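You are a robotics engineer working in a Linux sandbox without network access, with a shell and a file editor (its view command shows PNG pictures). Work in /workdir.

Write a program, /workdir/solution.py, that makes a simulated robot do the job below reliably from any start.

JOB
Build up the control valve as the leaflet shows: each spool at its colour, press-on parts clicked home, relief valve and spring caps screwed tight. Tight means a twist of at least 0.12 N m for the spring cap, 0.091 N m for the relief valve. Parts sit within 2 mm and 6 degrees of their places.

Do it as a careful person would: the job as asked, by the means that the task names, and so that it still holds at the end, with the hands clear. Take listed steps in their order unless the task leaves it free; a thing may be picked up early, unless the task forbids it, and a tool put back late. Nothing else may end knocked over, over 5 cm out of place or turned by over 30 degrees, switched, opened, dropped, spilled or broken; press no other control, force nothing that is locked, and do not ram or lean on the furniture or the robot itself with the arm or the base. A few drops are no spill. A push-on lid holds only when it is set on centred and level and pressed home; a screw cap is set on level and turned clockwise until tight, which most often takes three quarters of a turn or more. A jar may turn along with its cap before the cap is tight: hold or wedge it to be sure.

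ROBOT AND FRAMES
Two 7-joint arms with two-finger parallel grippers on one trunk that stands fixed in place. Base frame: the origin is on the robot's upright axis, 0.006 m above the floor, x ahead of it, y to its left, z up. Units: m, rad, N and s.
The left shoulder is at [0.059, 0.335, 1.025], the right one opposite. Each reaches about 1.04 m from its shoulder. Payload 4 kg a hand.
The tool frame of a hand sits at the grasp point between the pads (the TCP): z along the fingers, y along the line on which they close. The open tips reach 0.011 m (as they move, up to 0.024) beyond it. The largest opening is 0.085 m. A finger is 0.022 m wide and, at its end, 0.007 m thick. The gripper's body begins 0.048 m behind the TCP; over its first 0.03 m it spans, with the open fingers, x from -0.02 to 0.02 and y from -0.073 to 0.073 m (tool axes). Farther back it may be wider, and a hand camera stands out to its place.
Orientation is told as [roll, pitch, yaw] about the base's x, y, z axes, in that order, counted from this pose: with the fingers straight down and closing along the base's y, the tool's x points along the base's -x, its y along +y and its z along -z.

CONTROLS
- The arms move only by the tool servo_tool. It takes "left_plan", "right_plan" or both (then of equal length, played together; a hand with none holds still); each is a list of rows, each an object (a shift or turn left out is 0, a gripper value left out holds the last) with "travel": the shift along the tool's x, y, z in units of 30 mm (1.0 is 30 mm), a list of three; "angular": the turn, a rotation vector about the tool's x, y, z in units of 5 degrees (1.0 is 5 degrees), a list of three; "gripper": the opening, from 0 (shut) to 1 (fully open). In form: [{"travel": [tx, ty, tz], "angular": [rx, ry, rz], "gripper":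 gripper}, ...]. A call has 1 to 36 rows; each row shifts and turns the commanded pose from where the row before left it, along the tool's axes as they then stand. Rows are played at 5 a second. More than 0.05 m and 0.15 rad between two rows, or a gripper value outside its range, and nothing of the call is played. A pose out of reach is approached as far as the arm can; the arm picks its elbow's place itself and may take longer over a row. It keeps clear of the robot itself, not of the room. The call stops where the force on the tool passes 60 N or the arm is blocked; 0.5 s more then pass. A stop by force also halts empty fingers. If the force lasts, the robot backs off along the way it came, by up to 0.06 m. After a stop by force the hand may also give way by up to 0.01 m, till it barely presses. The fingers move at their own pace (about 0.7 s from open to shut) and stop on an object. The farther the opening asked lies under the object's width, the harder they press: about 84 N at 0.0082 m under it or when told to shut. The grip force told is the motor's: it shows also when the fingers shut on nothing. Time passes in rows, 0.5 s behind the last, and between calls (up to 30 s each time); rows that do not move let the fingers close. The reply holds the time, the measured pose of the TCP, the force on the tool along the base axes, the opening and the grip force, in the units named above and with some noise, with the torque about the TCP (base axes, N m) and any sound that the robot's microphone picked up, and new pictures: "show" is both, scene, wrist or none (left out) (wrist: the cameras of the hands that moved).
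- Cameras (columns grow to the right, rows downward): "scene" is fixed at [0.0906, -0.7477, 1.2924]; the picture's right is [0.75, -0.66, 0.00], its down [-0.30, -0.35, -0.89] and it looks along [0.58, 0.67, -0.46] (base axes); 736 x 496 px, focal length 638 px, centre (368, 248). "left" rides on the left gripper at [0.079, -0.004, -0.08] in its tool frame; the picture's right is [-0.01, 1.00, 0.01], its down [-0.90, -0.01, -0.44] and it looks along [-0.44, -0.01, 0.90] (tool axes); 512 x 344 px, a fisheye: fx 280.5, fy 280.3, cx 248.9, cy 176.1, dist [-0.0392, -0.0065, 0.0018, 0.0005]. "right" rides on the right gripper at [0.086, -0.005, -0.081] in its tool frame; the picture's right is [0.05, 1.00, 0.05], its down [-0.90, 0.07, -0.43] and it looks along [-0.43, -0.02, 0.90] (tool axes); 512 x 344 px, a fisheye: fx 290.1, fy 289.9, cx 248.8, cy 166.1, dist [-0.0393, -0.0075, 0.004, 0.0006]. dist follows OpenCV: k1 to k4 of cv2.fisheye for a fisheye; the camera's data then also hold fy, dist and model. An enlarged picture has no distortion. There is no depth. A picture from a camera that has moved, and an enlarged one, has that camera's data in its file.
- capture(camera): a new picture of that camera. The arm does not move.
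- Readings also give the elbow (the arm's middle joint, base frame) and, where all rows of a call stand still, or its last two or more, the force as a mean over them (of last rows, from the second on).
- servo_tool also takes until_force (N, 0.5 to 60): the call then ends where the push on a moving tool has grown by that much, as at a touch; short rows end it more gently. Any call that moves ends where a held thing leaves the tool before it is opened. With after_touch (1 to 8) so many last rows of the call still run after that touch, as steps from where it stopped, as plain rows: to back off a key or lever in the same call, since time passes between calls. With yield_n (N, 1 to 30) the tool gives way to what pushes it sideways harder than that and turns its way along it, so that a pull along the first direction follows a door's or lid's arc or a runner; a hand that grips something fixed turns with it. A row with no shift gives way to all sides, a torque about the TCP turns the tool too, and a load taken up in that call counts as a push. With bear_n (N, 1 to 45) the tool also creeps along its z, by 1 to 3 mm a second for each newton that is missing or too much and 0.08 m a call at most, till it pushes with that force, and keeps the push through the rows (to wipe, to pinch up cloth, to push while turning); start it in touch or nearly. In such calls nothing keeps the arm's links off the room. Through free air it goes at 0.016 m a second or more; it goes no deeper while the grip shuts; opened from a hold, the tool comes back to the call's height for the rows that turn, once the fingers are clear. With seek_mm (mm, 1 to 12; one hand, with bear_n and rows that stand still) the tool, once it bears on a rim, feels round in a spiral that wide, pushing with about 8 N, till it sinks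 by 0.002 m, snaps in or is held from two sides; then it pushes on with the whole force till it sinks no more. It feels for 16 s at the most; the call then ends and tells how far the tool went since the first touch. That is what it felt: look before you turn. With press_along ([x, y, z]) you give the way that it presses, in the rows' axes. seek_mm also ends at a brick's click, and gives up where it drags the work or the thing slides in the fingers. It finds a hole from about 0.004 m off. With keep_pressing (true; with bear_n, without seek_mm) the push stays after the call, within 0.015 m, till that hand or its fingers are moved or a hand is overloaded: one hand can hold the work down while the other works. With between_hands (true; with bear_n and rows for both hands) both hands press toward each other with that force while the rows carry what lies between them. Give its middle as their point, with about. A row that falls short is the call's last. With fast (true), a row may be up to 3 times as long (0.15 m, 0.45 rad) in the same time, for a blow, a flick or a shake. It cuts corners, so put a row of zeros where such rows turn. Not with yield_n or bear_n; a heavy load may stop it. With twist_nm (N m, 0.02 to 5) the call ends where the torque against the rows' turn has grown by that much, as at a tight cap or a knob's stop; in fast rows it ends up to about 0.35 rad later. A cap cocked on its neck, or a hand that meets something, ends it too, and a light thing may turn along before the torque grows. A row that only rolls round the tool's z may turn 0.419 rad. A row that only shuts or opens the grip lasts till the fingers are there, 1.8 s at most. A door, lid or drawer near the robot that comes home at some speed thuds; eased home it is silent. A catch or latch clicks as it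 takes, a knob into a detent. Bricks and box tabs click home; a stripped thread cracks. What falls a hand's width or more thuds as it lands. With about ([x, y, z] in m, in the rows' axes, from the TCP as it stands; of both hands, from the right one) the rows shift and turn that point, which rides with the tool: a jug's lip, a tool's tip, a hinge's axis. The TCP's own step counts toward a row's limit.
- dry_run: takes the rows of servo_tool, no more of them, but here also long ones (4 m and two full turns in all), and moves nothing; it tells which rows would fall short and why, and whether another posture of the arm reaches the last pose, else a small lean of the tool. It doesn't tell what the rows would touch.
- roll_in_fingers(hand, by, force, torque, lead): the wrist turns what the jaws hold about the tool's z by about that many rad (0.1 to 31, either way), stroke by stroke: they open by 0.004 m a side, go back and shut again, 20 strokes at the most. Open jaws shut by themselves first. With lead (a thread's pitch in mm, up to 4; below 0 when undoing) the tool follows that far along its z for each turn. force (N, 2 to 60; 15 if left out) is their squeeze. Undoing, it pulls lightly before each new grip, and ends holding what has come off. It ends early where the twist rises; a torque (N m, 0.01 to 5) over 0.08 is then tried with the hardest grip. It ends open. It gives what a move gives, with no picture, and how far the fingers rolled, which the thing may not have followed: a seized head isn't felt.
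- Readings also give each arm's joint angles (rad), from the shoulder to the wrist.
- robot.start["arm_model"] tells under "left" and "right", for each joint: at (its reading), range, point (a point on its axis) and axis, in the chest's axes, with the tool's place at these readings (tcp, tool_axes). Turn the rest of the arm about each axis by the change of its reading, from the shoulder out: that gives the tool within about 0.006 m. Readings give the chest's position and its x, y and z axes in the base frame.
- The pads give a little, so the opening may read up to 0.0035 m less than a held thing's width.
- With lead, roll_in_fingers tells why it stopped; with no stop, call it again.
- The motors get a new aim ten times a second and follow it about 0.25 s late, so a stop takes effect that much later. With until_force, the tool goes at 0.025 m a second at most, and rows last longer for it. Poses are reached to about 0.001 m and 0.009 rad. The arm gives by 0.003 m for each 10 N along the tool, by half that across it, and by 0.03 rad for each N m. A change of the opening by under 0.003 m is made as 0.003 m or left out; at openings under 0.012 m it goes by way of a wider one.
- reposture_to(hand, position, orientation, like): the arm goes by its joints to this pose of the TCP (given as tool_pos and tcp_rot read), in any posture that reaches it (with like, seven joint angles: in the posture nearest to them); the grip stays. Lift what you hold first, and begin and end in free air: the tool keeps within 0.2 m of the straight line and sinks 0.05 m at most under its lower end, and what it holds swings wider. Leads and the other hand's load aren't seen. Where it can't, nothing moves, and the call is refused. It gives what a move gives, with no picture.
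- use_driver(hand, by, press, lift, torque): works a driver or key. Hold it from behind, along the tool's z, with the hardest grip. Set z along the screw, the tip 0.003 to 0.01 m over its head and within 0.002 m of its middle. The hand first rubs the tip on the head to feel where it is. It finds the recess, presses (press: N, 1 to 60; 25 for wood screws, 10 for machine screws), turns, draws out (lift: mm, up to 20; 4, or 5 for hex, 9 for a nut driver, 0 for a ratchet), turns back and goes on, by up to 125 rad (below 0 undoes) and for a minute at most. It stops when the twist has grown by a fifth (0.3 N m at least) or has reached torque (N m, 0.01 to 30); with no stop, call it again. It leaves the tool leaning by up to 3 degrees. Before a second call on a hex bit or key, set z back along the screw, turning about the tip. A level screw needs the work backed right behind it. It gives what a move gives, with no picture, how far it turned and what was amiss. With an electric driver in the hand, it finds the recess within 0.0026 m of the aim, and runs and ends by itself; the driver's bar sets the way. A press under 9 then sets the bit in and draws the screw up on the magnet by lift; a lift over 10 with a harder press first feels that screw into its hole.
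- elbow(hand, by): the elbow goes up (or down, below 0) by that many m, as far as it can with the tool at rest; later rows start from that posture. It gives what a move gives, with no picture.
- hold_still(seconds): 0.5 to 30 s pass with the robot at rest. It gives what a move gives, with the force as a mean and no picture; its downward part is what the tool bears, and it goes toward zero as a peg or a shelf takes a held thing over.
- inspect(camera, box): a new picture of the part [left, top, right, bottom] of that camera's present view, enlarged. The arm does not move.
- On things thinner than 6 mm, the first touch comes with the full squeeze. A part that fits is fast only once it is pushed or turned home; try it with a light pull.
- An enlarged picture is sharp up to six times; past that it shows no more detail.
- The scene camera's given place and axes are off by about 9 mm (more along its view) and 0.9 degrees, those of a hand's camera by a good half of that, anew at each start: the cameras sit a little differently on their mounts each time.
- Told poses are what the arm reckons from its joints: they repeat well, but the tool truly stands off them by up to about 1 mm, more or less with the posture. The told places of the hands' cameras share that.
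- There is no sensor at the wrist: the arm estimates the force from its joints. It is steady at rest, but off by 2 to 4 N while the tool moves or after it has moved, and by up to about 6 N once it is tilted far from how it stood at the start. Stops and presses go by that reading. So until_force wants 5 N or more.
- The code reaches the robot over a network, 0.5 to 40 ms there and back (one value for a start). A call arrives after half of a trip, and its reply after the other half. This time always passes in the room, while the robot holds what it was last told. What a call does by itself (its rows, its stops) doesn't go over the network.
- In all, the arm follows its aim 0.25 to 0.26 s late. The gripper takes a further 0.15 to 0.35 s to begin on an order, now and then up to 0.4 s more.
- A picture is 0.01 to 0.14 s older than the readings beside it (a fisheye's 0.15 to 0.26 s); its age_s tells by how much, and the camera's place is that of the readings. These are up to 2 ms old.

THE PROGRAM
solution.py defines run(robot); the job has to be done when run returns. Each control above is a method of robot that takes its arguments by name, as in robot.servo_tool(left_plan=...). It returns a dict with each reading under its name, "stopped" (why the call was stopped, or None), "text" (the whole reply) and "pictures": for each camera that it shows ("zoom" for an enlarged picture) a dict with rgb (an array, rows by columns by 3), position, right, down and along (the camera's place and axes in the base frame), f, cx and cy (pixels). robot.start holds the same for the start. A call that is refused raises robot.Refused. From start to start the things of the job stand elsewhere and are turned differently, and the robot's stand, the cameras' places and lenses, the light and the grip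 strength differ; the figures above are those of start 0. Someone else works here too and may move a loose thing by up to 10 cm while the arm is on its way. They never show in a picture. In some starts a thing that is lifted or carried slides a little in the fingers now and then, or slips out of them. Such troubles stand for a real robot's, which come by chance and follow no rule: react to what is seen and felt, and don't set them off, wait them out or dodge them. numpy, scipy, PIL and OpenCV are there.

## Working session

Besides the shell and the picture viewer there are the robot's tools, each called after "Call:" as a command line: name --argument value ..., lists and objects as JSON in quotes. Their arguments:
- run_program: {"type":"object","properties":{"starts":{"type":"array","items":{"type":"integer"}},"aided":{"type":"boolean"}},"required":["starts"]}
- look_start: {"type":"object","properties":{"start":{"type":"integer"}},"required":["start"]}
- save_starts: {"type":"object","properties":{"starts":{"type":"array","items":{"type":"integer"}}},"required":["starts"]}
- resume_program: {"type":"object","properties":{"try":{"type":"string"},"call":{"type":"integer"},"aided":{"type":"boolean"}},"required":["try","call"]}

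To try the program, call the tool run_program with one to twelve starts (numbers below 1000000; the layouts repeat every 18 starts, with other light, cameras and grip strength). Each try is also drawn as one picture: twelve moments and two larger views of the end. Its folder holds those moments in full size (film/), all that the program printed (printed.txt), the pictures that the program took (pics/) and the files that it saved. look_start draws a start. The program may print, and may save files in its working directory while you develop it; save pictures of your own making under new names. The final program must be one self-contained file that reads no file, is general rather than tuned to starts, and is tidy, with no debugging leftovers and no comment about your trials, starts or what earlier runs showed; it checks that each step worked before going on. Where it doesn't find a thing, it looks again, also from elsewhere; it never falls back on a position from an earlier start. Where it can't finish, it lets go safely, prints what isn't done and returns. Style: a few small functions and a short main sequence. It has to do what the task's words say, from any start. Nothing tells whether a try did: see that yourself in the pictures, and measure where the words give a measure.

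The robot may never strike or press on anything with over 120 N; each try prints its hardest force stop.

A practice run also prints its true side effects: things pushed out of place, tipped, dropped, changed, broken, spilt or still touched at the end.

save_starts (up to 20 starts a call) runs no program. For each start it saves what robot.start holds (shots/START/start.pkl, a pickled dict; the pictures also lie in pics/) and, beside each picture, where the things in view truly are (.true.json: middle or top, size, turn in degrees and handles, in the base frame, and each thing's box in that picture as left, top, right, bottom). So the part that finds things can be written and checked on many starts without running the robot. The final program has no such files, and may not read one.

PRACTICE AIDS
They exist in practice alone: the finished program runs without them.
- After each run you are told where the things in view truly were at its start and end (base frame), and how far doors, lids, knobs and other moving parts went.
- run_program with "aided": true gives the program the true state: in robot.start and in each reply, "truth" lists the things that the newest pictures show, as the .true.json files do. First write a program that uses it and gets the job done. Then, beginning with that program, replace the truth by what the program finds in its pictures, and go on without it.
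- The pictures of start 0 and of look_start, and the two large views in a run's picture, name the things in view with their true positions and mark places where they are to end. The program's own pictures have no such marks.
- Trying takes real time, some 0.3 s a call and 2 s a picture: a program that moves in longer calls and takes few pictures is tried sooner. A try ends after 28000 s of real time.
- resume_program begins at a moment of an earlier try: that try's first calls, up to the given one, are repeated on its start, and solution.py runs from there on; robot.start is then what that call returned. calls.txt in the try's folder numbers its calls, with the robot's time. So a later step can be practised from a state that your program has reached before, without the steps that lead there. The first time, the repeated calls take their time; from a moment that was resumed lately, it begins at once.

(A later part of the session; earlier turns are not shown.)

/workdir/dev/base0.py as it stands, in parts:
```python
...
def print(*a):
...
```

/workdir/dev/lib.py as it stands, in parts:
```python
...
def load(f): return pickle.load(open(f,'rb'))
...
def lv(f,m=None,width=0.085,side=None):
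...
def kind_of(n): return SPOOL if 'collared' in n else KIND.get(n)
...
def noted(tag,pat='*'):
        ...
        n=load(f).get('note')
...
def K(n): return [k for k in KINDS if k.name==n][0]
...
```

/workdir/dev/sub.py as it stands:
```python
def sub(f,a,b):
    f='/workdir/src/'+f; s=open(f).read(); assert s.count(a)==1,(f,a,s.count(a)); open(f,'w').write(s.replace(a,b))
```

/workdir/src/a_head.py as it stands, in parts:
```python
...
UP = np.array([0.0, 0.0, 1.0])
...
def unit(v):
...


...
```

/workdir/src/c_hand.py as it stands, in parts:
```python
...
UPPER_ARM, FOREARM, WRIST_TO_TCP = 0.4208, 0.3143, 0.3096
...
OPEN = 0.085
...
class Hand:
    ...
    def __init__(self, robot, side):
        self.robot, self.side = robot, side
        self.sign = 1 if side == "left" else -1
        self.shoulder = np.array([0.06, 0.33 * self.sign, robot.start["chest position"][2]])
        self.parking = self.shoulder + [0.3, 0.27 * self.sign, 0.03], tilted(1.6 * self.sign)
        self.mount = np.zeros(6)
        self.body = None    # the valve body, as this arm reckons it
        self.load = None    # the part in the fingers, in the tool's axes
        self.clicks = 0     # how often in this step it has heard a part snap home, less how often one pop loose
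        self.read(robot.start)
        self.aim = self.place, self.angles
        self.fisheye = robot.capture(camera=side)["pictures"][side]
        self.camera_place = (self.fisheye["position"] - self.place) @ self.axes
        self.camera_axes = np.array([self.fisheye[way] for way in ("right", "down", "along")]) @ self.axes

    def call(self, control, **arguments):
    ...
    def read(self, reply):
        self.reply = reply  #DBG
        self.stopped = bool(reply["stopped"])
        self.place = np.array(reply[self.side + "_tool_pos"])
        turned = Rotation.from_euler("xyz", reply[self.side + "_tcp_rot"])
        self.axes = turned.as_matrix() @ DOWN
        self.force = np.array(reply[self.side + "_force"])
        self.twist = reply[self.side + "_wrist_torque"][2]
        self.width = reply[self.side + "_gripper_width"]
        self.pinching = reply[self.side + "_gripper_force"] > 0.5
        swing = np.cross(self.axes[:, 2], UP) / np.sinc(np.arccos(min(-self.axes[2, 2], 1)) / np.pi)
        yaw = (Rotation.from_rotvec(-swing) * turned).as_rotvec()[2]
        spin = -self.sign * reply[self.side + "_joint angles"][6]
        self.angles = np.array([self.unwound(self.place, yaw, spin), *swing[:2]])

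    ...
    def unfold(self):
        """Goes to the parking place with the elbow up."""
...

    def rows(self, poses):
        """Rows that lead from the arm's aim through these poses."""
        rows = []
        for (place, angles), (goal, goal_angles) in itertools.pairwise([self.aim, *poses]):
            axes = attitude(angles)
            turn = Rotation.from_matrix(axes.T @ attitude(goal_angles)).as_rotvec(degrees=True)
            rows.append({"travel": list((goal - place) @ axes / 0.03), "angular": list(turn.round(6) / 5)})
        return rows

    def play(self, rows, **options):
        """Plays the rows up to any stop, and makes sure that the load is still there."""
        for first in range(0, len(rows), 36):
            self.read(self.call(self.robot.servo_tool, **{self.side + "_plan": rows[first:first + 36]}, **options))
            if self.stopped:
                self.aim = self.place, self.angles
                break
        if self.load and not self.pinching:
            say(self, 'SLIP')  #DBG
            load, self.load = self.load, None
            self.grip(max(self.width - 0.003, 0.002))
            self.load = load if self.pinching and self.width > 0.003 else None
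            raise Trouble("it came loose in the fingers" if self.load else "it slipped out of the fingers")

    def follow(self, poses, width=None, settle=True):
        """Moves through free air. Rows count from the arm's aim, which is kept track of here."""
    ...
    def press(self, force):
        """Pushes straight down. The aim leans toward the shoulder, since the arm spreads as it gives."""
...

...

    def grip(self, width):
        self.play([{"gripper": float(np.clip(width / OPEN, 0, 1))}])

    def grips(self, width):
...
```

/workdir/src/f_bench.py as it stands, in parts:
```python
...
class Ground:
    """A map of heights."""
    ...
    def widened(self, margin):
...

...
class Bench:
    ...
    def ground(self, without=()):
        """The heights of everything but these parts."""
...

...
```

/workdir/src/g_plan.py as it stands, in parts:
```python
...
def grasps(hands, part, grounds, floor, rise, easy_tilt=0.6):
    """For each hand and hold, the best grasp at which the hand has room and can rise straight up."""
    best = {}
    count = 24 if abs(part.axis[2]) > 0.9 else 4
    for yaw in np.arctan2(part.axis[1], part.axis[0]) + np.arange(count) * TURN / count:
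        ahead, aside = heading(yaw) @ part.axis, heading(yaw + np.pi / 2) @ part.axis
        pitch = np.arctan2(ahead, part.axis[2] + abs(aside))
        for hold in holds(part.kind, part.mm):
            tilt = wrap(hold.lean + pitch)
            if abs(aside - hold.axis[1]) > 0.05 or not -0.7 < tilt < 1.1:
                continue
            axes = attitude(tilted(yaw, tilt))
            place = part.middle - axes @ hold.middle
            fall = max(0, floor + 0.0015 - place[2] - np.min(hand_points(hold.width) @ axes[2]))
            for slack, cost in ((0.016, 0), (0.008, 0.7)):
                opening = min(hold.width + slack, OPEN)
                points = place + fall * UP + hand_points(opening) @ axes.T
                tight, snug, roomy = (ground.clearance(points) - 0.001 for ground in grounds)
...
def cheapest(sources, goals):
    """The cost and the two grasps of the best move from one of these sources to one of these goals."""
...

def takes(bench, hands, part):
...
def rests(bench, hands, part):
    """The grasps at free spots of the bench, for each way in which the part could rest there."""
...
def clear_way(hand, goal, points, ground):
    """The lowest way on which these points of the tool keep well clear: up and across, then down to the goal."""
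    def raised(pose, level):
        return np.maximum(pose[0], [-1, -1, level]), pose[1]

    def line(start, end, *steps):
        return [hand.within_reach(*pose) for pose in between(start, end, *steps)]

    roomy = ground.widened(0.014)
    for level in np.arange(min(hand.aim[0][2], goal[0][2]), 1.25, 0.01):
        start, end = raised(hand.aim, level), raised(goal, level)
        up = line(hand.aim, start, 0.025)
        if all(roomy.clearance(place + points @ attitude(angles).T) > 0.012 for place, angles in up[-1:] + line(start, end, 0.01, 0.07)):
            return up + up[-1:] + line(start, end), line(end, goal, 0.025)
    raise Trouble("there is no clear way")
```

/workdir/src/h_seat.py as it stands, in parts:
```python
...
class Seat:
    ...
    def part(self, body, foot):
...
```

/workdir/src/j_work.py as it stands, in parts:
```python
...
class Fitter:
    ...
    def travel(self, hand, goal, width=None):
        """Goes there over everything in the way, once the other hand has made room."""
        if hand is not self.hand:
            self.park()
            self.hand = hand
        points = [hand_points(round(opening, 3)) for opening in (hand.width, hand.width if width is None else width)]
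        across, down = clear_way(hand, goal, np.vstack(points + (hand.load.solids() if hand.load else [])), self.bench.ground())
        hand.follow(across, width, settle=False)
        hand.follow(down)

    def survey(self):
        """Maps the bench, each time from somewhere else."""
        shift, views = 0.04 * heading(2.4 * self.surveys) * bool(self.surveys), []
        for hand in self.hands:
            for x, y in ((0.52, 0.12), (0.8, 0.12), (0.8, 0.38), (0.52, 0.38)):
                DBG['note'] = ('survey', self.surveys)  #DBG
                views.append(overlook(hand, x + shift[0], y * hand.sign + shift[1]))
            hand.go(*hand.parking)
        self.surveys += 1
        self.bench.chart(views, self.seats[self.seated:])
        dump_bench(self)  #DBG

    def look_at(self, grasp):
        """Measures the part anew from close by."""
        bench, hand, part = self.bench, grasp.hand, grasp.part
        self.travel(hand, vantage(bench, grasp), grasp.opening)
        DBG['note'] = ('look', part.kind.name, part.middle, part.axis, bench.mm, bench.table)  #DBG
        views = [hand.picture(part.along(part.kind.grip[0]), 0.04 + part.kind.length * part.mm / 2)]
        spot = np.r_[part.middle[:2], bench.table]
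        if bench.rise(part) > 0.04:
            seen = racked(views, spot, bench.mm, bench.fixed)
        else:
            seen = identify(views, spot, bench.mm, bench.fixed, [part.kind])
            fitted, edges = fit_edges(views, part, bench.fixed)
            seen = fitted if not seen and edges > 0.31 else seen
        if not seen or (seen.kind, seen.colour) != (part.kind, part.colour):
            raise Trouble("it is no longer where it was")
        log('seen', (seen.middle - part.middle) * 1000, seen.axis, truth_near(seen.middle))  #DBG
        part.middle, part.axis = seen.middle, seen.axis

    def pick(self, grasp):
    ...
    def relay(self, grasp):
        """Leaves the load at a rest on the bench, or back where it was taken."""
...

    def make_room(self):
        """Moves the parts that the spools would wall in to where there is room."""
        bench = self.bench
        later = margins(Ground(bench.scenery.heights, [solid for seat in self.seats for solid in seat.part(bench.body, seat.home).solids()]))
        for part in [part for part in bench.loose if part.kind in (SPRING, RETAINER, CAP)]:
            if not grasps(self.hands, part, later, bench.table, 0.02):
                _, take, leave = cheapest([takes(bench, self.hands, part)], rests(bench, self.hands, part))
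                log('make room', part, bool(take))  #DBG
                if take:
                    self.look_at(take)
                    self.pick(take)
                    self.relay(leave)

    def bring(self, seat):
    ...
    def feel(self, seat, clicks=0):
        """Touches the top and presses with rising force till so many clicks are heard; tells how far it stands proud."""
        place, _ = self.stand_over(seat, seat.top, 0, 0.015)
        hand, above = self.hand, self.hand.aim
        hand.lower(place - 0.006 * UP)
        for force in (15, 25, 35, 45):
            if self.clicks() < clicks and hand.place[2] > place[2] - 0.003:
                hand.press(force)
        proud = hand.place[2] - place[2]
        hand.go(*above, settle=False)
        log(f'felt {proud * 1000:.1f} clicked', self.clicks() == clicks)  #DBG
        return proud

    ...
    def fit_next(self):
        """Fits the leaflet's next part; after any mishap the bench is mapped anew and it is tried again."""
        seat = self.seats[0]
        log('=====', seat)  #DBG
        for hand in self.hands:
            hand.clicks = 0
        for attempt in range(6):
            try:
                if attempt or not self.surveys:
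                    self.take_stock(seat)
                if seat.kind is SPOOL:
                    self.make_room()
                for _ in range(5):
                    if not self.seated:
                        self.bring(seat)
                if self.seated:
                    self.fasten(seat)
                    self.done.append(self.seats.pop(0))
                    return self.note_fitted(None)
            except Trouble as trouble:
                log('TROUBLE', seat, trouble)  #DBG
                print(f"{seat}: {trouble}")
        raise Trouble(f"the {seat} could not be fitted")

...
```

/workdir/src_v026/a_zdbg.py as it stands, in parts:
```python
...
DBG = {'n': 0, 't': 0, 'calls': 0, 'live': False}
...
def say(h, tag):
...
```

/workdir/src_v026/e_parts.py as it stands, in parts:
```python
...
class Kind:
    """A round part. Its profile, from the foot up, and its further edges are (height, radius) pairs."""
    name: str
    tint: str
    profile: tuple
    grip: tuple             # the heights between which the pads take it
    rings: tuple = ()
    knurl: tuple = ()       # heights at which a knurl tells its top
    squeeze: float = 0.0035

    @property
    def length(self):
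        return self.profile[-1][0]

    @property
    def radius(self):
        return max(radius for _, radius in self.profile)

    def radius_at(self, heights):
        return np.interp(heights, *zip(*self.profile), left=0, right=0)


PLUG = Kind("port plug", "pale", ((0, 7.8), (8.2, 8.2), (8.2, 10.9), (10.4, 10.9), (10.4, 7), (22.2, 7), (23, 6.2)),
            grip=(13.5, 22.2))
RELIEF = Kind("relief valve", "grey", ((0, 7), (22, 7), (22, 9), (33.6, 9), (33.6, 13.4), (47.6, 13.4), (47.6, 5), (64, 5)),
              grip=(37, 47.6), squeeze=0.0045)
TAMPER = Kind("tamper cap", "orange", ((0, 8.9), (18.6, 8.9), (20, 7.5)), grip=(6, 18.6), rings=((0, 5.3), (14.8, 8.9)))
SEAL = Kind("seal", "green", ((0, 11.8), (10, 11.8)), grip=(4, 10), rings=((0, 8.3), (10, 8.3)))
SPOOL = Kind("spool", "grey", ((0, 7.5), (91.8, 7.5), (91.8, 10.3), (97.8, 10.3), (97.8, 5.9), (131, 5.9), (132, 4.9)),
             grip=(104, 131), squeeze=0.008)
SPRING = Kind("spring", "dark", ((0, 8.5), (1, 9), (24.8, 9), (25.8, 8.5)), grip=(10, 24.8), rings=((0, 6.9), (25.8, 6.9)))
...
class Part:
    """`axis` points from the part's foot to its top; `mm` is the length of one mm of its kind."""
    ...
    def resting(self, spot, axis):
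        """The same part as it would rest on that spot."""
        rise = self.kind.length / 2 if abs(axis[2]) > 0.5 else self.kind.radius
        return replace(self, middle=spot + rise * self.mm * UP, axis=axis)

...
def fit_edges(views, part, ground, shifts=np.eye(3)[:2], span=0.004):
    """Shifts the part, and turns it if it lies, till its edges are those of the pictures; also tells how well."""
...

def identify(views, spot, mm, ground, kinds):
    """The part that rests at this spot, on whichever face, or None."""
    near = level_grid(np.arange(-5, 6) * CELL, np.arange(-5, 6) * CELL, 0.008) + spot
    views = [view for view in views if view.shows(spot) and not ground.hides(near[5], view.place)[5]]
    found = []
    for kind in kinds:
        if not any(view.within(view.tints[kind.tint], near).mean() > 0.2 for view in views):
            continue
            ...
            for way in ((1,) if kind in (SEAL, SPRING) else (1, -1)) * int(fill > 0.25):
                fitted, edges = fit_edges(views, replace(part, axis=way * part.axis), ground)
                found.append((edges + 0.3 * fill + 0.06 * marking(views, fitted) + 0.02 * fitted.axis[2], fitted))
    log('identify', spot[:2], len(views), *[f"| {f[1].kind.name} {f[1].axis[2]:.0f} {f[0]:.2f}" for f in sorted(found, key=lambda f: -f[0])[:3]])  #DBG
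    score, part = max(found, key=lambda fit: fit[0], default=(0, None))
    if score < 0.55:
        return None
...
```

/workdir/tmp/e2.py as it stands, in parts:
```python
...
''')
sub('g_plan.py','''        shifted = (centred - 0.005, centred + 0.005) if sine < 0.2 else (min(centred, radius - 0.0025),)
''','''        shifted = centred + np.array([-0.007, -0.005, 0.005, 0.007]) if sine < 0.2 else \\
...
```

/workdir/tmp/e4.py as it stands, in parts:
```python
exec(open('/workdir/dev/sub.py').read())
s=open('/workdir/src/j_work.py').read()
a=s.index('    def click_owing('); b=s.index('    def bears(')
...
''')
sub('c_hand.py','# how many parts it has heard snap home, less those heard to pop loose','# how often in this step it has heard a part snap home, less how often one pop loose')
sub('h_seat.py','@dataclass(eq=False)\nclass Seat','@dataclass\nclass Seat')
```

```bash
cd /workdir && cp -r src src_v032 && python3 - <<'E'
exec(open('/workdir/dev/sub.py').read())
# resting slope
sub('e_parts.py','''    squeeze: float = 0.0035
''','''    squeeze: float = 0.0035  # m by which the jaws close under its width
    slope: float = 0.0      # rad by which its axis rises when it lies on its side
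''')
sub('e_parts.py','''            grip=(13.5, 22.2))''','''            grip=(13.5, 22.2), slope=-0.31)''')
sub('e_parts.py','''grip=(4, 10), rings=((0, 8.3), (10, 8.3)))''','''grip=(4, 10), rings=((0, 8.3), (10, 8.3)), squeeze=0.0042)''')
sub('e_parts.py','''        """The same part as it would rest on that spot."""
        rise = self.kind.length / 2 if abs(axis[2]) > 0.5 else self.kind.radius
''','''        """The same part as it would stand or lie on that spot."""
        if abs(axis[2]) < 0.5:
            axis = np.cos(self.kind.slope) * unit(axis * [1, 1, 0]) + np.sin(self.kind.slope) * UP
        rise = max(radius * np.hypot(*axis[:2]) + (self.kind.length / 2 - z) * axis[2] for z, radius in self.kind.profile)
''')
sub('e_parts.py','''                fitted, edges = fit_edges(views, replace(part, axis=way * part.axis), ground)
''','''                fitted, edges = fit_edges(views, part.resting(np.r_[part.middle[:2], spot[2]], way * part.axis), ground)
''')
sub('e_parts.py','def identify(views, spot, mm, ground, kinds):','def identify(views, spot, mm, ground, kinds, least=0.55):')
sub('e_parts.py','if score < 0.55:','if score < least:')
sub('g_plan.py','abs(aside - hold.axis[1]) > 0.05','abs(aside - hold.axis[1]) > 0.02')
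sub('j_work.py','bench.fixed, [part.kind])','bench.fixed, [part.kind], least=0.45)')
E
cat > tmp/t33.py <<'E'
exec(open('/workdir/dev/lib.py').read())
log=lambda *a: print(*a,end=' ')
for f,n in noted('look','03[2]*'):
    p=load(f); T=[t for t in p['truth'] or [] if kind_of(t['name']) is K(n[1]) and np.linalg.norm(np.array(t['centre'])-n[2])<0.03]
    if n[1]=='spring cap' or not T or T[0]['tilt']<10: continue
    v=lv(f); spot=np.r_[n[2][:2],n[5]]
    print(f[14:-4],end=' ')
    q=identify([v],spot,n[4],Ground(n[5]),[K(n[1])],0.45)
    print('tilt',T[0]['tilt'],None if q is None else ((q.middle-T[0]['centre'])*1000).round(1),None if q is None else q.axis.round(2))
E
python3 tmp/t33.py | sed 's/identify \[[^]]*\]//'
```

```text
032_start62/c0125  1 | relief valve 0 0.55 | relief valve 0 0.46 | relief valve 1 0.35 tilt 85 [-0.2  0.5  0.8] [-0.95  0.31  0.  ]
032_start62/c0138  1 | relief valve 0 0.62 | relief valve 0 0.48 | relief valve 1 0.43 tilt 85 [-0.5  0.   0.8] [-0.7   0.71  0.  ]
032_start72/c0107  1 | port plug -0 0.74 | port plug 1 0.56 | port plug -0 0.51 tilt 108 [ 0.1 -0.6  0.1] [-0.72  0.62 -0.31]
032_start72/c0135  1 | port plug -0 0.73 | port plug 1 0.53 | port plug -0 0.50 tilt 108 [ 0.  -0.1  1.1] [-0.73  0.61 -0.31]
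032_start72/c0163  1 | port plug -0 0.73 | port plug 1 0.53 | port plug -0 0.50 tilt 108 [ 0.1 -0.6  1.1] [-0.73  0.61 -0.31]
032_start72/c0191  1 | port plug -0 0.74 | port plug 1 0.55 | port plug -1 0.50 tilt 108 [ 0.4 -0.4  1.1] [-0.77  0.57 -0.31]
032_start72/c0219  1 | port plug -0 0.74 | port plug 1 0.54 | port plug -0 0.50 tilt 108 [ 0.6 -0.1  1.1] [-0.77  0.56 -0.31]
032_start72/c0247  1 | port plug -0 0.73 | port plug 1 0.56 | port plug -0 0.51 tilt 108 [ 0.3 -0.7  1.1] [-0.76  0.57 -0.31]
032_start75/c0107  1 | port plug -0 0.74 | port plug 1 0.55 | port plug -0 0.52 tilt 108 [-0.1  0.  -0.1] [ 0.2   0.93 -0.31]
032_start75/c0135  1 | port plug -0 0.78 | port plug -0 0.53 | port plug 1 0.47 tilt 108 [ 0.4  0.6 -0.1] [ 0.34  0.89 -0.31]
032_start75/c0150  1 | port plug -0 0.79 | port plug -0 0.57 | port plug 1 0.47 tilt 108 [-0.4 -0.6 -0.1] [ 0.    0.95 -0.31]
032_start75/c0205  1 | relief valve 0 0.59 | relief valve 0 0.46 | relief valve 1 0.45 tilt 85 [-0.1  0.3  1.3] [-0.31 -0.95  0.  ]
032_start75/c0373  1 | spool 0 0.59 | spool 0 0.49 | spool -1 0.33 tilt 88 [ 0.  -0.6  0.1] [ 0.16 -0.99  0.  ]
032_start75/c0388  1 | spool 0 0.60 | spool 0 0.54 | spool 1 0.36 tilt 88 [-0.5 -1.4  0.1] [-1.    0.03  0.  ]
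032_start81/c0260  1 | spool 0 0.56 | spool 0 0.44 tilt 88 [ 1.9 -2.1 -0.1] [-0.44 -0.9   0.  ]
032_start81/c0276  1 | spool 0 0.54 | spool 0 0.50 tilt 88 [ 0.  -1.2  0.9] [-1.    0.03  0.  ]
032_start81/c0390  1 | spring 0 0.49 | spring 1 0.47 tilt 90 [-0.5 -0.1  0.7] [0.44 0.9  0.  ]
032_start81/c0413  1 | spring 0 0.49 | spring 1 0.47 tilt 90 [-0.5  0.1  0.7] [0.41 0.91 0.  ]
032_start81/c0436  1 | spring 0 0.49 | spring 1 0.44 tilt 90 [-0.5 -0.1  0.7] [0.42 0.91 0.  ]
032_start81/c0459  1 | spring 0 0.49 | spring 1 0.43 tilt 90 [-0.4  0.3  0.7] [0.43 0.9  0.  ]
032_start81/c0482  1 | spring 0 0.50 | spring 1 0.44 tilt 90 [-0.6  0.1  0.7] [0.42 0.91 0.  ]
032_start81/c0505  1 | spring 0 0.50 | spring 1 0.46 tilt 90 [-0.5  0.1  0.7] [0.44 0.9  0.  ]
032_start85/c0126  1 | relief valve 0 0.56 | relief valve 0 0.44 | relief valve 1 0.37 tilt 85 [ 0.6 -1.1  0.9] [-0.59  0.8   0.  ]
032_start86/c0317  1 | spool 0 0.58 | spool 0 0.47 tilt 88 [-0.5  0.1  0.4] [0.01 1.   0.  ]
032_start86/c0330  1 | spool 0 0.56 | spool 0 0.47 | spool 1 0.32 tilt 88 [ 0.6 -0.4  0.4] [-0. -1.  0.]
032_start86/c0360  1 | spool 0 0.54 | spool 0 0.46 | spool 1 0.31 tilt 88 [1.4 0.  0.4] [-0.02 -1.    0.  ]
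032_start87/c0184  1 | tamper cap 0 0.71 | tamper cap 1 0.68 | tamper cap 0 0.63 tilt 88 [ 0.  -0.5  0.6] [-0.49  0.87  0.  ]
032_start87/c0249  1 | seal 1 0.79 | seal 0 0.39 tilt 180 [ 0.5  0.8 -0.4] [0. 0. 1.]
032_start87/c0335  1 | spool 0 0.50 | spool 0 0.43 tilt 88 [ 0.3 -0.5  1. ] [ 0.19 -0.98  0.  ]
032_start87/c0349  1 | spool 0 0.61 | spool 0 0.50 | spool -1 0.33 tilt 88 [ 1.1 -0.7  1. ] [-0.72 -0.69  0.  ]
032_start88/c0106  1 | port plug -0 0.73 | port plug 1 0.57 | port plug -1 0.53 tilt 108 [-0.1  0.1 -0.4] [ 0.34 -0.89 -0.31]
032_start88/c0119  1 | port plug -0 0.78 | port plug -0 0.56 | port plug 1 0.49 tilt 108 [0.  0.5 0.6] [-0.71 -0.64 -0.31]
032_start88/c0176  1 | port plug -0 0.78 | port plug -0 0.55 | port plug 1 0.52 tilt 108 [-0.5  0.1  0.6] [-0.72 -0.63 -0.31]
```

```bash
cd /workdir && python3 - <<'E'
exec(open('/workdir/dev/sub.py').read())
sub('e_parts.py','def identify(views, spot, mm, ground, kinds, least=0.55):','def identify(views, spot, mm, ground, kinds):')
sub('e_parts.py','if score < least:','if score < 0.55:')
sub('j_work.py','bench.fixed, [part.kind], least=0.45)','bench.fixed, [part.kind])')
sub('e_parts.py','grip=(37, 47.6), squeeze=0.0045)','grip=(37, 47.6), squeeze=0.0045, slope=0.085)')
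sub('e_parts.py','grip=(104, 131), squeeze=0.008)','grip=(104, 131), squeeze=0.008, slope=0.03)')
E
cat > tmp/t33.py <<'E'
exec(open('/workdir/dev/lib.py').read())
from collections import defaultdict
log=lambda *a: None
R=defaultdict(list)
for f,n in noted('look','03[2]*'):
    p=load(f); T=[t for t in p['truth'] or [] if kind_of(t['name']) is K(n[1]) and np.linalg.norm(np.array(t['centre'])-n[2])<0.03]
    if n[2][2]>n[5]+0.04: continue
    v=lv(f); spot=np.r_[n[2][:2],n[5]]; part=Part(K(n[1]),n[2],n[3],n[4]).resting(spot,n[3])
    e=fit_edges([v],part,Ground(n[5]))[1]
    e0=max(fit_edges([v],replace(part,middle=part.middle+s*v.told_axes[0]*[1,1,0]),Ground(n[5]))[1] for s in (0.03,-0.03))
    R[n[1],round(abs(n[3][2]))].append((e,e0))
for k,x in R.items(): x=np.array(x); print(k,len(x),np.sort(x[:,0])[:6].round(2),np.sort(x[:,1])[-6:].round(2))
E
python3 tmp/t33.py
```

```text
('port plug', 1) 21 [0.4  0.42 0.42 0.43 0.43 0.43] [0.07 0.09 0.09 0.1  0.12 0.16]
('tamper cap', 1) 9 [0.45 0.45 0.46 0.47 0.49 0.5 ] [0.05 0.06 0.06 0.06 0.08 0.16]
('seal', 1) 27 [0.53 0.53 0.53 0.54 0.54 0.54] [0.11 0.11 0.12 0.12 0.13 0.14]
('spring', 1) 24 [0.38 0.38 0.39 0.4  0.4  0.4 ] [0.08 0.1  0.1  0.11 0.12 0.13]
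('retainer', 1) 23 [0.37 0.37 0.39 0.41 0.41 0.42] [0.09 0.09 0.09 0.1  0.1  0.11]
('spring cap', 0) 27 [0.15 0.35 0.38 0.4  0.42 0.43] [0.22 0.22 0.22 0.23 0.28 0.48]
('relief valve', 0) 4 [0.38 0.4  0.41 0.41] [0.06 0.11 0.12 0.12]
('port plug', 0) 12 [0.44 0.46 0.46 0.46 0.46 0.46] [0.05 0.05 0.05 0.05 0.08 0.08]
('spool', 0) 9 [0.25 0.36 0.36 0.37 0.38 0.38] [0.08 0.08 0.09 0.1  0.11 0.11]
('spring cap', 1) 3 [0.44 0.54 0.54] [0.1  0.17 0.18]
('spring', 0) 6 [0.29 0.29 0.29 0.29 0.3  0.3 ] [0.06 0.06 0.07 0.07 0.07 0.07]
('tamper cap', 0) 1 [0.42] [0.09]
```

```bash
cd /workdir && python3 - <<'E'
exec(open('/workdir/dev/sub.py').read())
sub('j_work.py','edges > 0.31','edges > 0.25')
sub('c_hand.py','''        if self.load and not self.pinching:
            say(self, 'SLIP')  #DBG
            load, self.load = self.load, None
            self.grip(max(self.width - 0.003, 0.002))
''','''        if self.load and not self.pinching:
            say(self, 'SLIP')  #DBG
            load, self.load = self.load, None
            self.grip(max(self.width - 0.003, 0.002))
            self.aim = self.place, self.angles
''')
sub('c_hand.py','''        self.pinching = reply[self.side + "_gripper_force"] > 0.5
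''','''        self.pinching = reply[self.side + "_gripper_force"] > 0.5 or self.width > self.asked_width + 0.002
        self.elbow = np.array(reply[self.side + "_elbow"])
''')
sub('c_hand.py','''        self.read(robot.start)
''','''        self.asked_width = OPEN
        self.read(robot.start)
''')
sub('c_hand.py','''    def grip(self, width):
''','''    def grip(self, width):
        self.asked_width = width
''')
sub('c_hand.py','''    def rows(self, poses):''','''    def raise_elbow(self):
        """Brings the elbow back up if it has wandered to one side."""
        wrist = self.place - WRIST_TO_TCP * self.axes[:, 2]
        log(f'elbow {(self.elbow - self.shoulder) @ unit(np.cross(wrist - self.shoulder, UP)):.3f}', self.side, self.reply[self.side + "_joint angles"])  #DBG
        if abs((self.elbow - self.shoulder) @ unit(np.cross(wrist - self.shoulder, UP))) > 0.12:
            self.read(self.call(self.robot.elbow, hand=self.side, by=0.3))
            say(self, f'RAISED {(self.elbow - self.shoulder) @ unit(np.cross(wrist - self.shoulder, UP)):.3f} {(self.place - self.aim[0]) * 1000} {self.reply[self.side + "_joint angles"]}')  #DBG

    def rows(self, poses):''')
sub('j_work.py','''        hand.follow(across, width, settle=False)
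''','''        hand.follow(across, width, settle=False)
        hand.raise_elbow()
''')
sub('j_work.py','''        for hand in self.hands:
            for x, y in ((0.52, 0.12)''','''        for hand in self.hands:
            hand.unfold()
            for x, y in ((0.52, 0.12)''')
sub('j_work.py','''        proud = hand.place[2] - place[2]
''','''        proud = hand.place[2] - place[2]
        if hand.force[2] > 10:
            hand.press(5)
''')
sub('g_plan.py','''    roomy = ground.widened(0.014)
''','''    roomy, gap = ground.widened(0.014), 0.022 if hand.load else 0.012
''')
sub('g_plan.py','> 0.012 for place, angles in up[-1:]','> gap for place, angles in up[-1:]')
sub('j_work.py','''    def make_room(self):''','''    def move_aside(self, parts):
        """Moves the handiest of these parts to a roomy spot, if a hand can."""
        bench, hands = self.bench, self.hands
        _, take, leave = cheapest([takes(bench, hands, part) for part in parts], rests(bench, hands, parts[0]))
        log('NOTE move aside', parts[0].kind.name, bool(take))  #DBG
        if take:
            self.look_at(take)
            self.pick(take)
            self.relay(leave)

    def make_room(self):''')
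sub('j_work.py','''                _, take, leave = cheapest([takes(bench, self.hands, part)], rests(bench, self.hands, part))
                log('make room', part, bool(take))  #DBG
                if take:
                    self.look_at(take)
                    self.pick(take)
                    self.relay(leave)
''','''                self.move_aside([part])
''')
sub('j_work.py','''                for _ in range(5):
                    if not self.seated:
''','''                if attempt in (2, 4) and not self.seated and any(map(seat.suits, self.bench.loose)):
                    self.move_aside(list(filter(seat.suits, self.bench.loose)))
                for _ in range(5):
                    if not self.seated:
''')
E
cat dev/sum2.py; sed -i 's/^PLAIN = .*/PLAIN = [([ 0.1797, -0.8204,  1.3107])]/' tmp/x_drop.py; bash dev/build.sh tmp/x_drop.py
```

```text
import sys,re
for d in sys.argv[1:]:
    out=''; seat=''; k=0
    for l in open(d+'/log.txt'):
        m=re.match(r'#(\d+) (\d+)s (.*)',l)
        if not m: continue
        n,t,x=m.groups()
        if x.startswith('====='): seat=x.split()[-1][:4]; k=0
        elif x.startswith('TROUBLE'): out+=f"\n  !!#{n} {x[8:]}: "
        elif x.startswith('set down'):
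            v=float(x.split()[2])
            if not -3.5<v<2.5 or 'True' not in x: out+=f'{seat}#{n}:d{v}'+('' if 'True' in x else 'N')+' '
        elif x.startswith('felt'):
            v=float(x.split()[1])
            if abs(v)>0.75 or 'True' not in x: out+=f'{seat}#{n}:f{v}'+('c' if 'True' in x else '')+' '
        elif x.startswith('TIGHT'): out+='T'+x.split()[-1]+f'({tw}/{k}) '
        elif x.startswith('wring'): tw=x.split('twist ')[1].split()[0]; k+=1
        elif x.startswith('[seek 8'): out+=f'SEEK({seat}#{n}) '
        elif x.startswith('make room'): out+='ROOM '
        elif x.startswith('VERIFY'):
            v=[a for a in x.split()[1:] if not a.startswith('999')]
            bad=[(i,a) for i,a in enumerate(x.split()[1:]) if not a.startswith('999') and ('!' in a or abs(float(a))>1.2)]
            if v: out+=f'V{len(v)}{bad[:4] or ""} '
        elif x.startswith('NOTE'): out+=f'<#{n} '+x[5:60]+'> '
        elif 'HEARD' in x and re.search('crack|pop|thud',x): out+=f"HEARD#{n}:"+x.split('heard:')[1][:6]+' '
        if 'passed its limit' in x and 'HEARD' not in x: out+=f'FORCE#{n} '
    print('##',d.split('/')[-1],out,f'END {t}s')
```

Call:
run_program --starts '[71,72,81,88,59,62]' --aided true

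```text
start 71: the program ran to its end; ended at 1414 s after 627 calls; force stops 0; side effects: none; picture: runs/033_start71/film.png
truly, at the start (base frame, m): blue-collared spool middle [0.52, 0.263, 0.811], turned -179.0 degrees; centring spring middle [0.445, 0.095, 0.751], turned -16.0 degrees; yellow-collared spool middle [0.577, 0.174, 0.811], turned 64.0 degrees; centring spring middle [0.38, -0.266, 0.751], turned -158.0 degrees; red-collared spool middle [0.549, 0.219, 0.811], turned -106.0 degrees; centring spring middle [0.423, -0.181, 0.751], turned 94.0 degrees; port plug middle [0.53, 0.419, 0.75], turned 43.0 degrees; port plug middle [0.512, -0.369, 0.75], turned -174.0 degrees; relief valve middle [0.605, 0.129, 0.816], turned 36.0 degrees; tamper cap middle [0.372, 0.061, 0.748], turned -151.0 degrees; spool seal middle [0.454, 0.139, 0.743], turned -30.0 degrees; spool seal middle [0.523, -0.192, 0.743], turned -6.0 degrees; spool seal middle [0.423, -0.05, 0.743], turned -74.0 degrees; spring retainer middle [0.471, -0.458, 0.744], turned 149.0 degrees; spring retainer middle [0.753, -0.33, 0.744], turned -167.0 degrees; spring retainer middle [0.37, 0.187, 0.744], turned -136.0 degrees
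truly, at the end (base frame, m): blue-collared spool middle [0.549, 0.005, 0.832], turned -179.0 degrees; centring spring middle [0.555, -0.057, 0.879], turned -91.0 degrees; yellow-collared spool middle [0.554, -0.056, 0.832], turned 64.0 degrees; centring spring middle [0.549, 0.005, 0.879], turned -158.0 degrees; red-collared spool middle [0.559, -0.117, 0.832], turned -92.0 degrees; centring spring middle [0.56, -0.118, 0.879], turned 93.0 degrees; port plug middle [0.511, 0.032, 0.852], turned 42.0 degrees; port plug middle [0.522, -0.09, 0.852], turned 126.0 degrees; relief valve middle [0.543, 0.066, 0.846], turned -145.0 degrees; tamper cap middle [0.543, 0.066, 0.874], turned -151.0 degrees; spool seal middle [0.559, -0.118, 0.854], turned -27.0 degrees; spool seal middle [0.549, 0.005, 0.854], turned 23.0 degrees; spool seal middle [0.554, -0.056, 0.854], turned -46.0 degrees; spring retainer middle [0.554, -0.056, 0.899], turned 149.0 degrees; spring retainer middle [0.549, 0.005, 0.899], turned -167.0 degrees; spring retainer middle [0.559, -0.117, 0.899], turned -137.0 degrees
seal: it slipped out of the fingers
The valve is built up.

start 72: the program ran to its end; ended at 508 s after 238 calls; force stops 0; side effects: none; picture: runs/033_start72/film.png
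truly, at the start (base frame, m): red-collared spool middle [0.706, 0.294, 0.799], turned -15.0 degrees; centring spring middle [0.739, 0.437, 0.746], turned -70.0 degrees; yellow-collared spool middle [0.713, 0.248, 0.799], turned 125.0 degrees; centring spring middle [0.493, -0.138, 0.746], turned -48.0 degrees; blue-collared spool middle [0.699, 0.339, 0.799], turned -85.0 degrees; centring spring middle [0.465, 0.14, 0.746], turned -126.0 degrees; port plug middle [0.641, 0.121, 0.745], turned 74.0 degrees; port plug middle [0.592, -0.326, 0.745], turned -153.0 degrees; relief valve middle [0.72, 0.202, 0.803], turned 56.0 degrees; tamper cap middle [0.496, -0.232, 0.744], turned 143.0 degrees; spool seal middle [0.579, -0.419, 0.739], turned 175.0 degrees; spool seal middle [0.58, 0.002, 0.739], turned 6.0 degrees; spool seal middle [0.537, 0.305, 0.739], turned -39.0 degrees; spring retainer middle [0.551, 0.088, 0.74], turned -62.0 degrees; spring retainer middle [0.491, 0.001, 0.74], turned 93.0 degrees; spring cap middle [0.749, -0.23, 0.751], turned -41.0 degrees
truly, at the end (base frame, m): red-collared spool middle [0.706, 0.294, 0.799], turned -15.0 degrees; centring spring middle [0.739, 0.437, 0.746], turned -70.0 degrees; yellow-collared spool middle [0.713, 0.248, 0.799], turned 125.0 degrees; centring spring middle [0.493, -0.138, 0.746], turned -48.0 degrees; blue-collared spool middle [0.699, 0.339, 0.799], turned -85.0 degrees; centring spring middle [0.465, 0.14, 0.746], turned -126.0 degrees; port plug middle [0.635, -0.107, 0.835], turned -1.0 degrees; port plug middle [0.617, -0.269, 0.743], turned -29.0 degrees; relief valve middle [0.72, 0.202, 0.803], turned 56.0 degrees; tamper cap middle [0.496, -0.232, 0.744], turned 143.0 degrees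; spool seal middle [0.579, -0.419, 0.739], turned 175.0 degrees; spool seal middle [0.58, 0.002, 0.739], turned 6.0 degrees; spool seal middle [0.537, 0.305, 0.739], turned -39.0 degrees; spring retainer middle [0.551, 0.088, 0.74], turned -62.0 degrees; spring retainer middle [0.491, 0.001, 0.74], turned 93.0 degrees; spring cap middle [0.749, -0.23, 0.751], turned -41.0 degrees
port plug: TEST let go
port plug: no hand can take it there
port plug: no hand can take it there
port plug: the fingers did not close on it
port plug: no hand can take it there
port plug: the fingers did not close on it
port plug: no hand can take it there
Stopped: the port plug could not be fitted. Not done: port plug, relief valve, tamper cap, seal, seal, seal, blue spool, yellow spool, red spool, spring, spring, spring, retainer, retainer, retainer, spring cap, spring cap, spring cap.

start 81: the program ran to its end; ended at 635 s after 299 calls; force stops 0; side effects: sv guard on the floor; picture: runs/033_start81/film.png
truly, at the start (base frame, m): blue-collared spool middle [0.707, 0.202, 0.817], turned 79.0 degrees; centring spring middle [0.65, 0.369, 0.762], turned 19.0 degrees; yellow-collared spool middle [0.708, 0.154, 0.817], turned 47.0 degrees; centring spring middle [0.547, 0.252, 0.762], turned -120.0 degrees; red-collared spool middle [0.705, 0.25, 0.817], turned -24.0 degrees; centring spring middle [0.394, -0.162, 0.762], turned -22.0 degrees; port plug middle [0.62, -0.278, 0.76], turned 158.0 degrees; port plug middle [0.48, 0.213, 0.76], turned 5.0 degrees; relief valve middle [0.709, 0.106, 0.82], turned 85.0 degrees; tamper cap middle [0.477, 0.014, 0.759], turned 87.0 degrees; spool seal middle [0.465, -0.058, 0.754], turned 171.0 degrees; spool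 seal middle [0.582, -0.417, 0.754], turned 133.0 degrees; spool seal middle [0.451, 0.072, 0.754], turned -31.0 degrees; spring retainer middle [0.448, 0.175, 0.755], turned -160.0 degrees; spring retainer middle [0.538, 0.108, 0.755], turned -124.0 degrees; spring retainer middle [0.539, -0.209, 0.755], turned -165.0 degrees
truly, at the end (base frame, m): blue-collared spool middle [0.707, 0.202, 0.817], turned 79.0 degrees; centring spring middle [0.65, 0.369, 0.762], turned 19.0 degrees; yellow-collared spool middle [0.708, 0.154, 0.817], turned 47.0 degrees; centring spring middle [0.547, 0.252, 0.762], turned -120.0 degrees; red-collared spool middle [0.705, 0.25, 0.817], turned -24.0 degrees; centring spring middle [0.394, -0.162, 0.762], turned -22.0 degrees; port plug middle [0.584, 0.054, 0.854], turned 98.0 degrees; port plug middle [0.568, -0.057, 0.854], turned -70.0 degrees; relief valve middle [0.62, 0.077, 0.848], turned -96.0 degrees; tamper cap middle [0.858, 0.711, 0.018], turned 130.0 degrees; spool seal middle [0.465, -0.058, 0.754], turned 171.0 degrees; spool seal middle [0.582, -0.417, 0.754], turned 133.0 degrees; spool seal middle [0.45, 0.072, 0.754], turned -31.0 degrees; spring retainer middle [0.448, 0.175, 0.755], turned -160.0 degrees; spring retainer middle [0.538, 0.108, 0.755], turned -124.0 degrees; spring retainer middle [0.539, -0.209, 0.755], turned -165.0 degrees
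tamper cap: it slipped out of the fingers
tamper cap: it does not show on the bench
tamper cap: it does not show on the bench
tamper cap: it does not show on the bench
tamper cap: it does not show on the bench
tamper cap: it does not show on the bench
Stopped: the tamper cap could not be fitted. Not done: tamper cap, seal, seal, seal, red spool, yellow spool, blue spool, spring, spring, spring, retainer, retainer, retainer, spring cap, spring cap, spring cap.

start 88: the program ran to its end; ended at 523 s after 251 calls; force stops 0; side effects: none; picture: runs/033_start88/film.png
truly, at the start (base frame, m): blue-collared spool middle [0.686, 0.253, 0.809], turned -177.0 degrees; centring spring middle [0.534, -0.24, 0.754], turned 162.0 degrees; yellow-collared spool middle [0.681, 0.157, 0.809], turned -18.0 degrees; centring spring middle [0.509, 0.062, 0.754], turned 162.0 degrees; red-collared spool middle [0.683, 0.205, 0.809], turned 166.0 degrees; centring spring middle [0.555, 0.326, 0.754], turned 69.0 degrees; port plug middle [0.62, -0.314, 0.753], turned 15.0 degrees; port plug middle [0.436, -0.466, 0.753], turned -164.0 degrees; relief valve middle [0.679, 0.109, 0.813], turned -44.0 degrees; tamper cap middle [0.558, -0.029, 0.752], turned 152.0 degrees; spool seal middle [0.623, -0.386, 0.747], turned -139.0 degrees; spool seal middle [0.684, -0.216, 0.747], turned -115.0 degrees; spool seal middle [0.723, -0.287, 0.747], turned -122.0 degrees; spring retainer middle [0.482, 0.185, 0.748], turned -107.0 degrees; spring retainer middle [0.533, 0.147, 0.748], turned 69.0 degrees; spring retainer middle [0.496, -0.296, 0.748], turned 145.0 degrees
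truly, at the end (base frame, m): blue-collared spool middle [0.686, 0.253, 0.809], turned -177.0 degrees; centring spring middle [0.534, -0.24, 0.754], turned 162.0 degrees; yellow-collared spool middle [0.681, 0.157, 0.809], turned -18.0 degrees; centring spring middle [0.509, 0.062, 0.754], turned 162.0 degrees; red-collared spool middle [0.683, 0.205, 0.809], turned 166.0 degrees; centring spring middle [0.555, 0.326, 0.754], turned 69.0 degrees; port plug middle [0.512, -0.196, 0.752], turned 171.0 degrees; port plug middle [0.599, -0.163, 0.846], turned 137.0 degrees; relief valve middle [0.679, 0.109, 0.813], turned -44.0 degrees; tamper cap middle [0.558, -0.029, 0.752], turned 152.0 degrees; spool seal middle [0.623, -0.386, 0.747], turned -139.0 degrees; spool seal middle [0.684, -0.216, 0.747], turned -115.0 degrees; spool seal middle [0.723, -0.287, 0.747], turned -122.0 degrees; spring retainer middle [0.482, 0.185, 0.748], turned -107.0 degrees; spring retainer middle [0.533, 0.147, 0.748], turned 69.0 degrees; spring retainer middle [0.496, -0.296, 0.748], turned 145.0 degrees
port plug: TEST let go
port plug: no hand can take it there
port plug: no hand can take it there
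port plug: something is in the way on the bench
port plug: no hand can take it there
port plug: the fingers did not close on it
port plug: no hand can take it there
Stopped: the port plug could not be fitted. Not done: port plug, relief valve, tamper cap, seal, seal, seal, red spool, yellow spool, blue spool, spring, spring, spring, retainer, retainer, retainer, spring cap, spring cap, spring cap.

start 59: the program ran to its end; ended at 1471 s after 664 calls; force stops 0; side effects: none; picture: runs/033_start59/film.png
truly, at the start (base frame, m): blue-collared spool middle [0.65, 0.54, 0.819], turned 30.0 degrees; centring spring middle [0.543, 0.458, 0.762], turned -91.0 degrees; yellow-collared spool middle [0.658, 0.491, 0.819], turned 167.0 degrees; centring spring middle [0.613, -0.156, 0.762], turned -160.0 degrees; red-collared spool middle [0.667, 0.441, 0.819], turned -113.0 degrees; centring spring middle [0.606, -0.237, 0.762], turned 62.0 degrees; port plug middle [0.565, 0.17, 0.761], turned 41.0 degrees; port plug middle [0.558, -0.191, 0.761], turned 9.0 degrees; relief valve middle [0.675, 0.392, 0.823], turned 137.0 degrees; tamper cap middle [0.753, 0.18, 0.759], turned 92.0 degrees; spool seal middle [0.572, -0.085, 0.754], turned -89.0 degrees; spool seal middle [0.69, 0.187, 0.754], turned -87.0 degrees; spool seal middle [0.422, 0.361, 0.754], turned 83.0 degrees; spring retainer middle [0.515, -0.069, 0.755], turned -87.0 degrees; spring retainer middle [0.693, 0.309, 0.755], turned 30.0 degrees; spring retainer middle [0.723, -0.251, 0.755], turned -38.0 degrees
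truly, at the end (base frame, m): blue-collared spool middle [0.637, 0.139, 0.839], turned 41.0 degrees; centring spring middle [0.637, 0.139, 0.884], turned 8.0 degrees; yellow-collared spool middle [0.646, 0.082, 0.839], turned 137.0 degrees; centring spring middle [0.655, 0.025, 0.884], turned 169.0 degrees; red-collared spool middle [0.655, 0.025, 0.839], turned 108.0 degrees; centring spring middle [0.646, 0.082, 0.884], turned 68.0 degrees; port plug middle [0.599, 0.163, 0.858], turned 71.0 degrees; port plug middle [0.618, 0.048, 0.858], turned -170.0 degrees; relief valve middle [0.628, 0.197, 0.853], turned 113.0 degrees; tamper cap middle [0.628, 0.197, 0.879], turned 92.0 degrees; spool seal middle [0.655, 0.025, 0.86], turned -71.0 degrees; spool seal middle [0.646, 0.082, 0.86], turned 44.0 degrees; spring retainer middle [0.655, 0.025, 0.903], turned -27.0 degrees; spring retainer middle [0.646, 0.082, 0.903], turned 31.0 degrees; spring retainer middle [0.637, 0.139, 0.903], turned -28.0 degrees; spring cap middle [0.655, 0.025, 0.885], turned 127.0 degrees
port plug: TEST let go
red spool: TEST let go
spring: TEST let go
The valve is built up.

start 62: the program ran to its end; ended at 1459 s after 675 calls; force stops 0; side effects: none; picture: runs/033_start62/film.png
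truly, at the start (base frame, m): red-collared spool middle [0.629, 0.214, 0.807], turned -123.0 degrees; centring spring middle [0.431, -0.318, 0.747], turned -177.0 degrees; yellow-collared spool middle [0.667, 0.311, 0.807], turned -39.0 degrees; centring spring middle [0.545, 0.075, 0.747], turned 122.0 degrees; blue-collared spool middle [0.648, 0.263, 0.807], turned -117.0 degrees; centring spring middle [0.497, -0.449, 0.747], turned 167.0 degrees; port plug middle [0.526, 0.174, 0.746], turned 83.0 degrees; port plug middle [0.491, -0.352, 0.746], turned 173.0 degrees; relief valve middle [0.61, 0.165, 0.811], turned -116.0 degrees; tamper cap middle [0.55, -0.047, 0.744], turned 73.0 degrees; spool seal middle [0.521, 0.221, 0.739], turned 71.0 degrees; spool seal middle [0.442, -0.18, 0.739], turned 23.0 degrees; spool seal middle [0.612, -0.246, 0.739], turned 73.0 degrees; spring retainer middle [0.474, -0.053, 0.74], turned -116.0 degrees; spring retainer middle [0.708, -0.105, 0.74], turned 150.0 degrees; spring retainer middle [0.484, 0.034, 0.74], turned -27.0 degrees
truly, at the end (base frame, m): red-collared spool middle [0.626, -0.043, 0.827], turned -123.0 degrees; centring spring middle [0.617, -0.103, 0.874], turned -177.0 degrees; yellow-collared spool middle [0.617, -0.103, 0.827], turned -38.0 degrees; centring spring middle [0.627, -0.044, 0.874], turned 92.0 degrees; blue-collared spool middle [0.607, -0.163, 0.827], turned -102.0 degrees; centring spring middle [0.608, -0.163, 0.874], turned 166.0 degrees; port plug middle [0.597, -0.008, 0.847], turned 83.0 degrees; port plug middle [0.578, -0.127, 0.847], turned 108.0 degrees; relief valve middle [0.635, 0.017, 0.842], turned -175.0 degrees; tamper cap middle [0.635, 0.017, 0.869], turned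 35.0 degrees; spool seal middle [0.617, -0.103, 0.849], turned 73.0 degrees; spool seal middle [0.608, -0.163, 0.849], turned 20.0 degrees; spring retainer middle [0.617, -0.103, 0.894], turned -117.0 degrees; spring retainer middle [0.607, -0.163, 0.894], turned -27.0 degrees; spring cap middle [0.626, -0.043, 0.876], turned 166.0 degrees; spring cap middle [0.608, -0.163, 0.876], turned 155.0 degrees
port plug: TEST let go
relief valve: TEST let go
tamper cap: TEST let go
The valve is built up.
```

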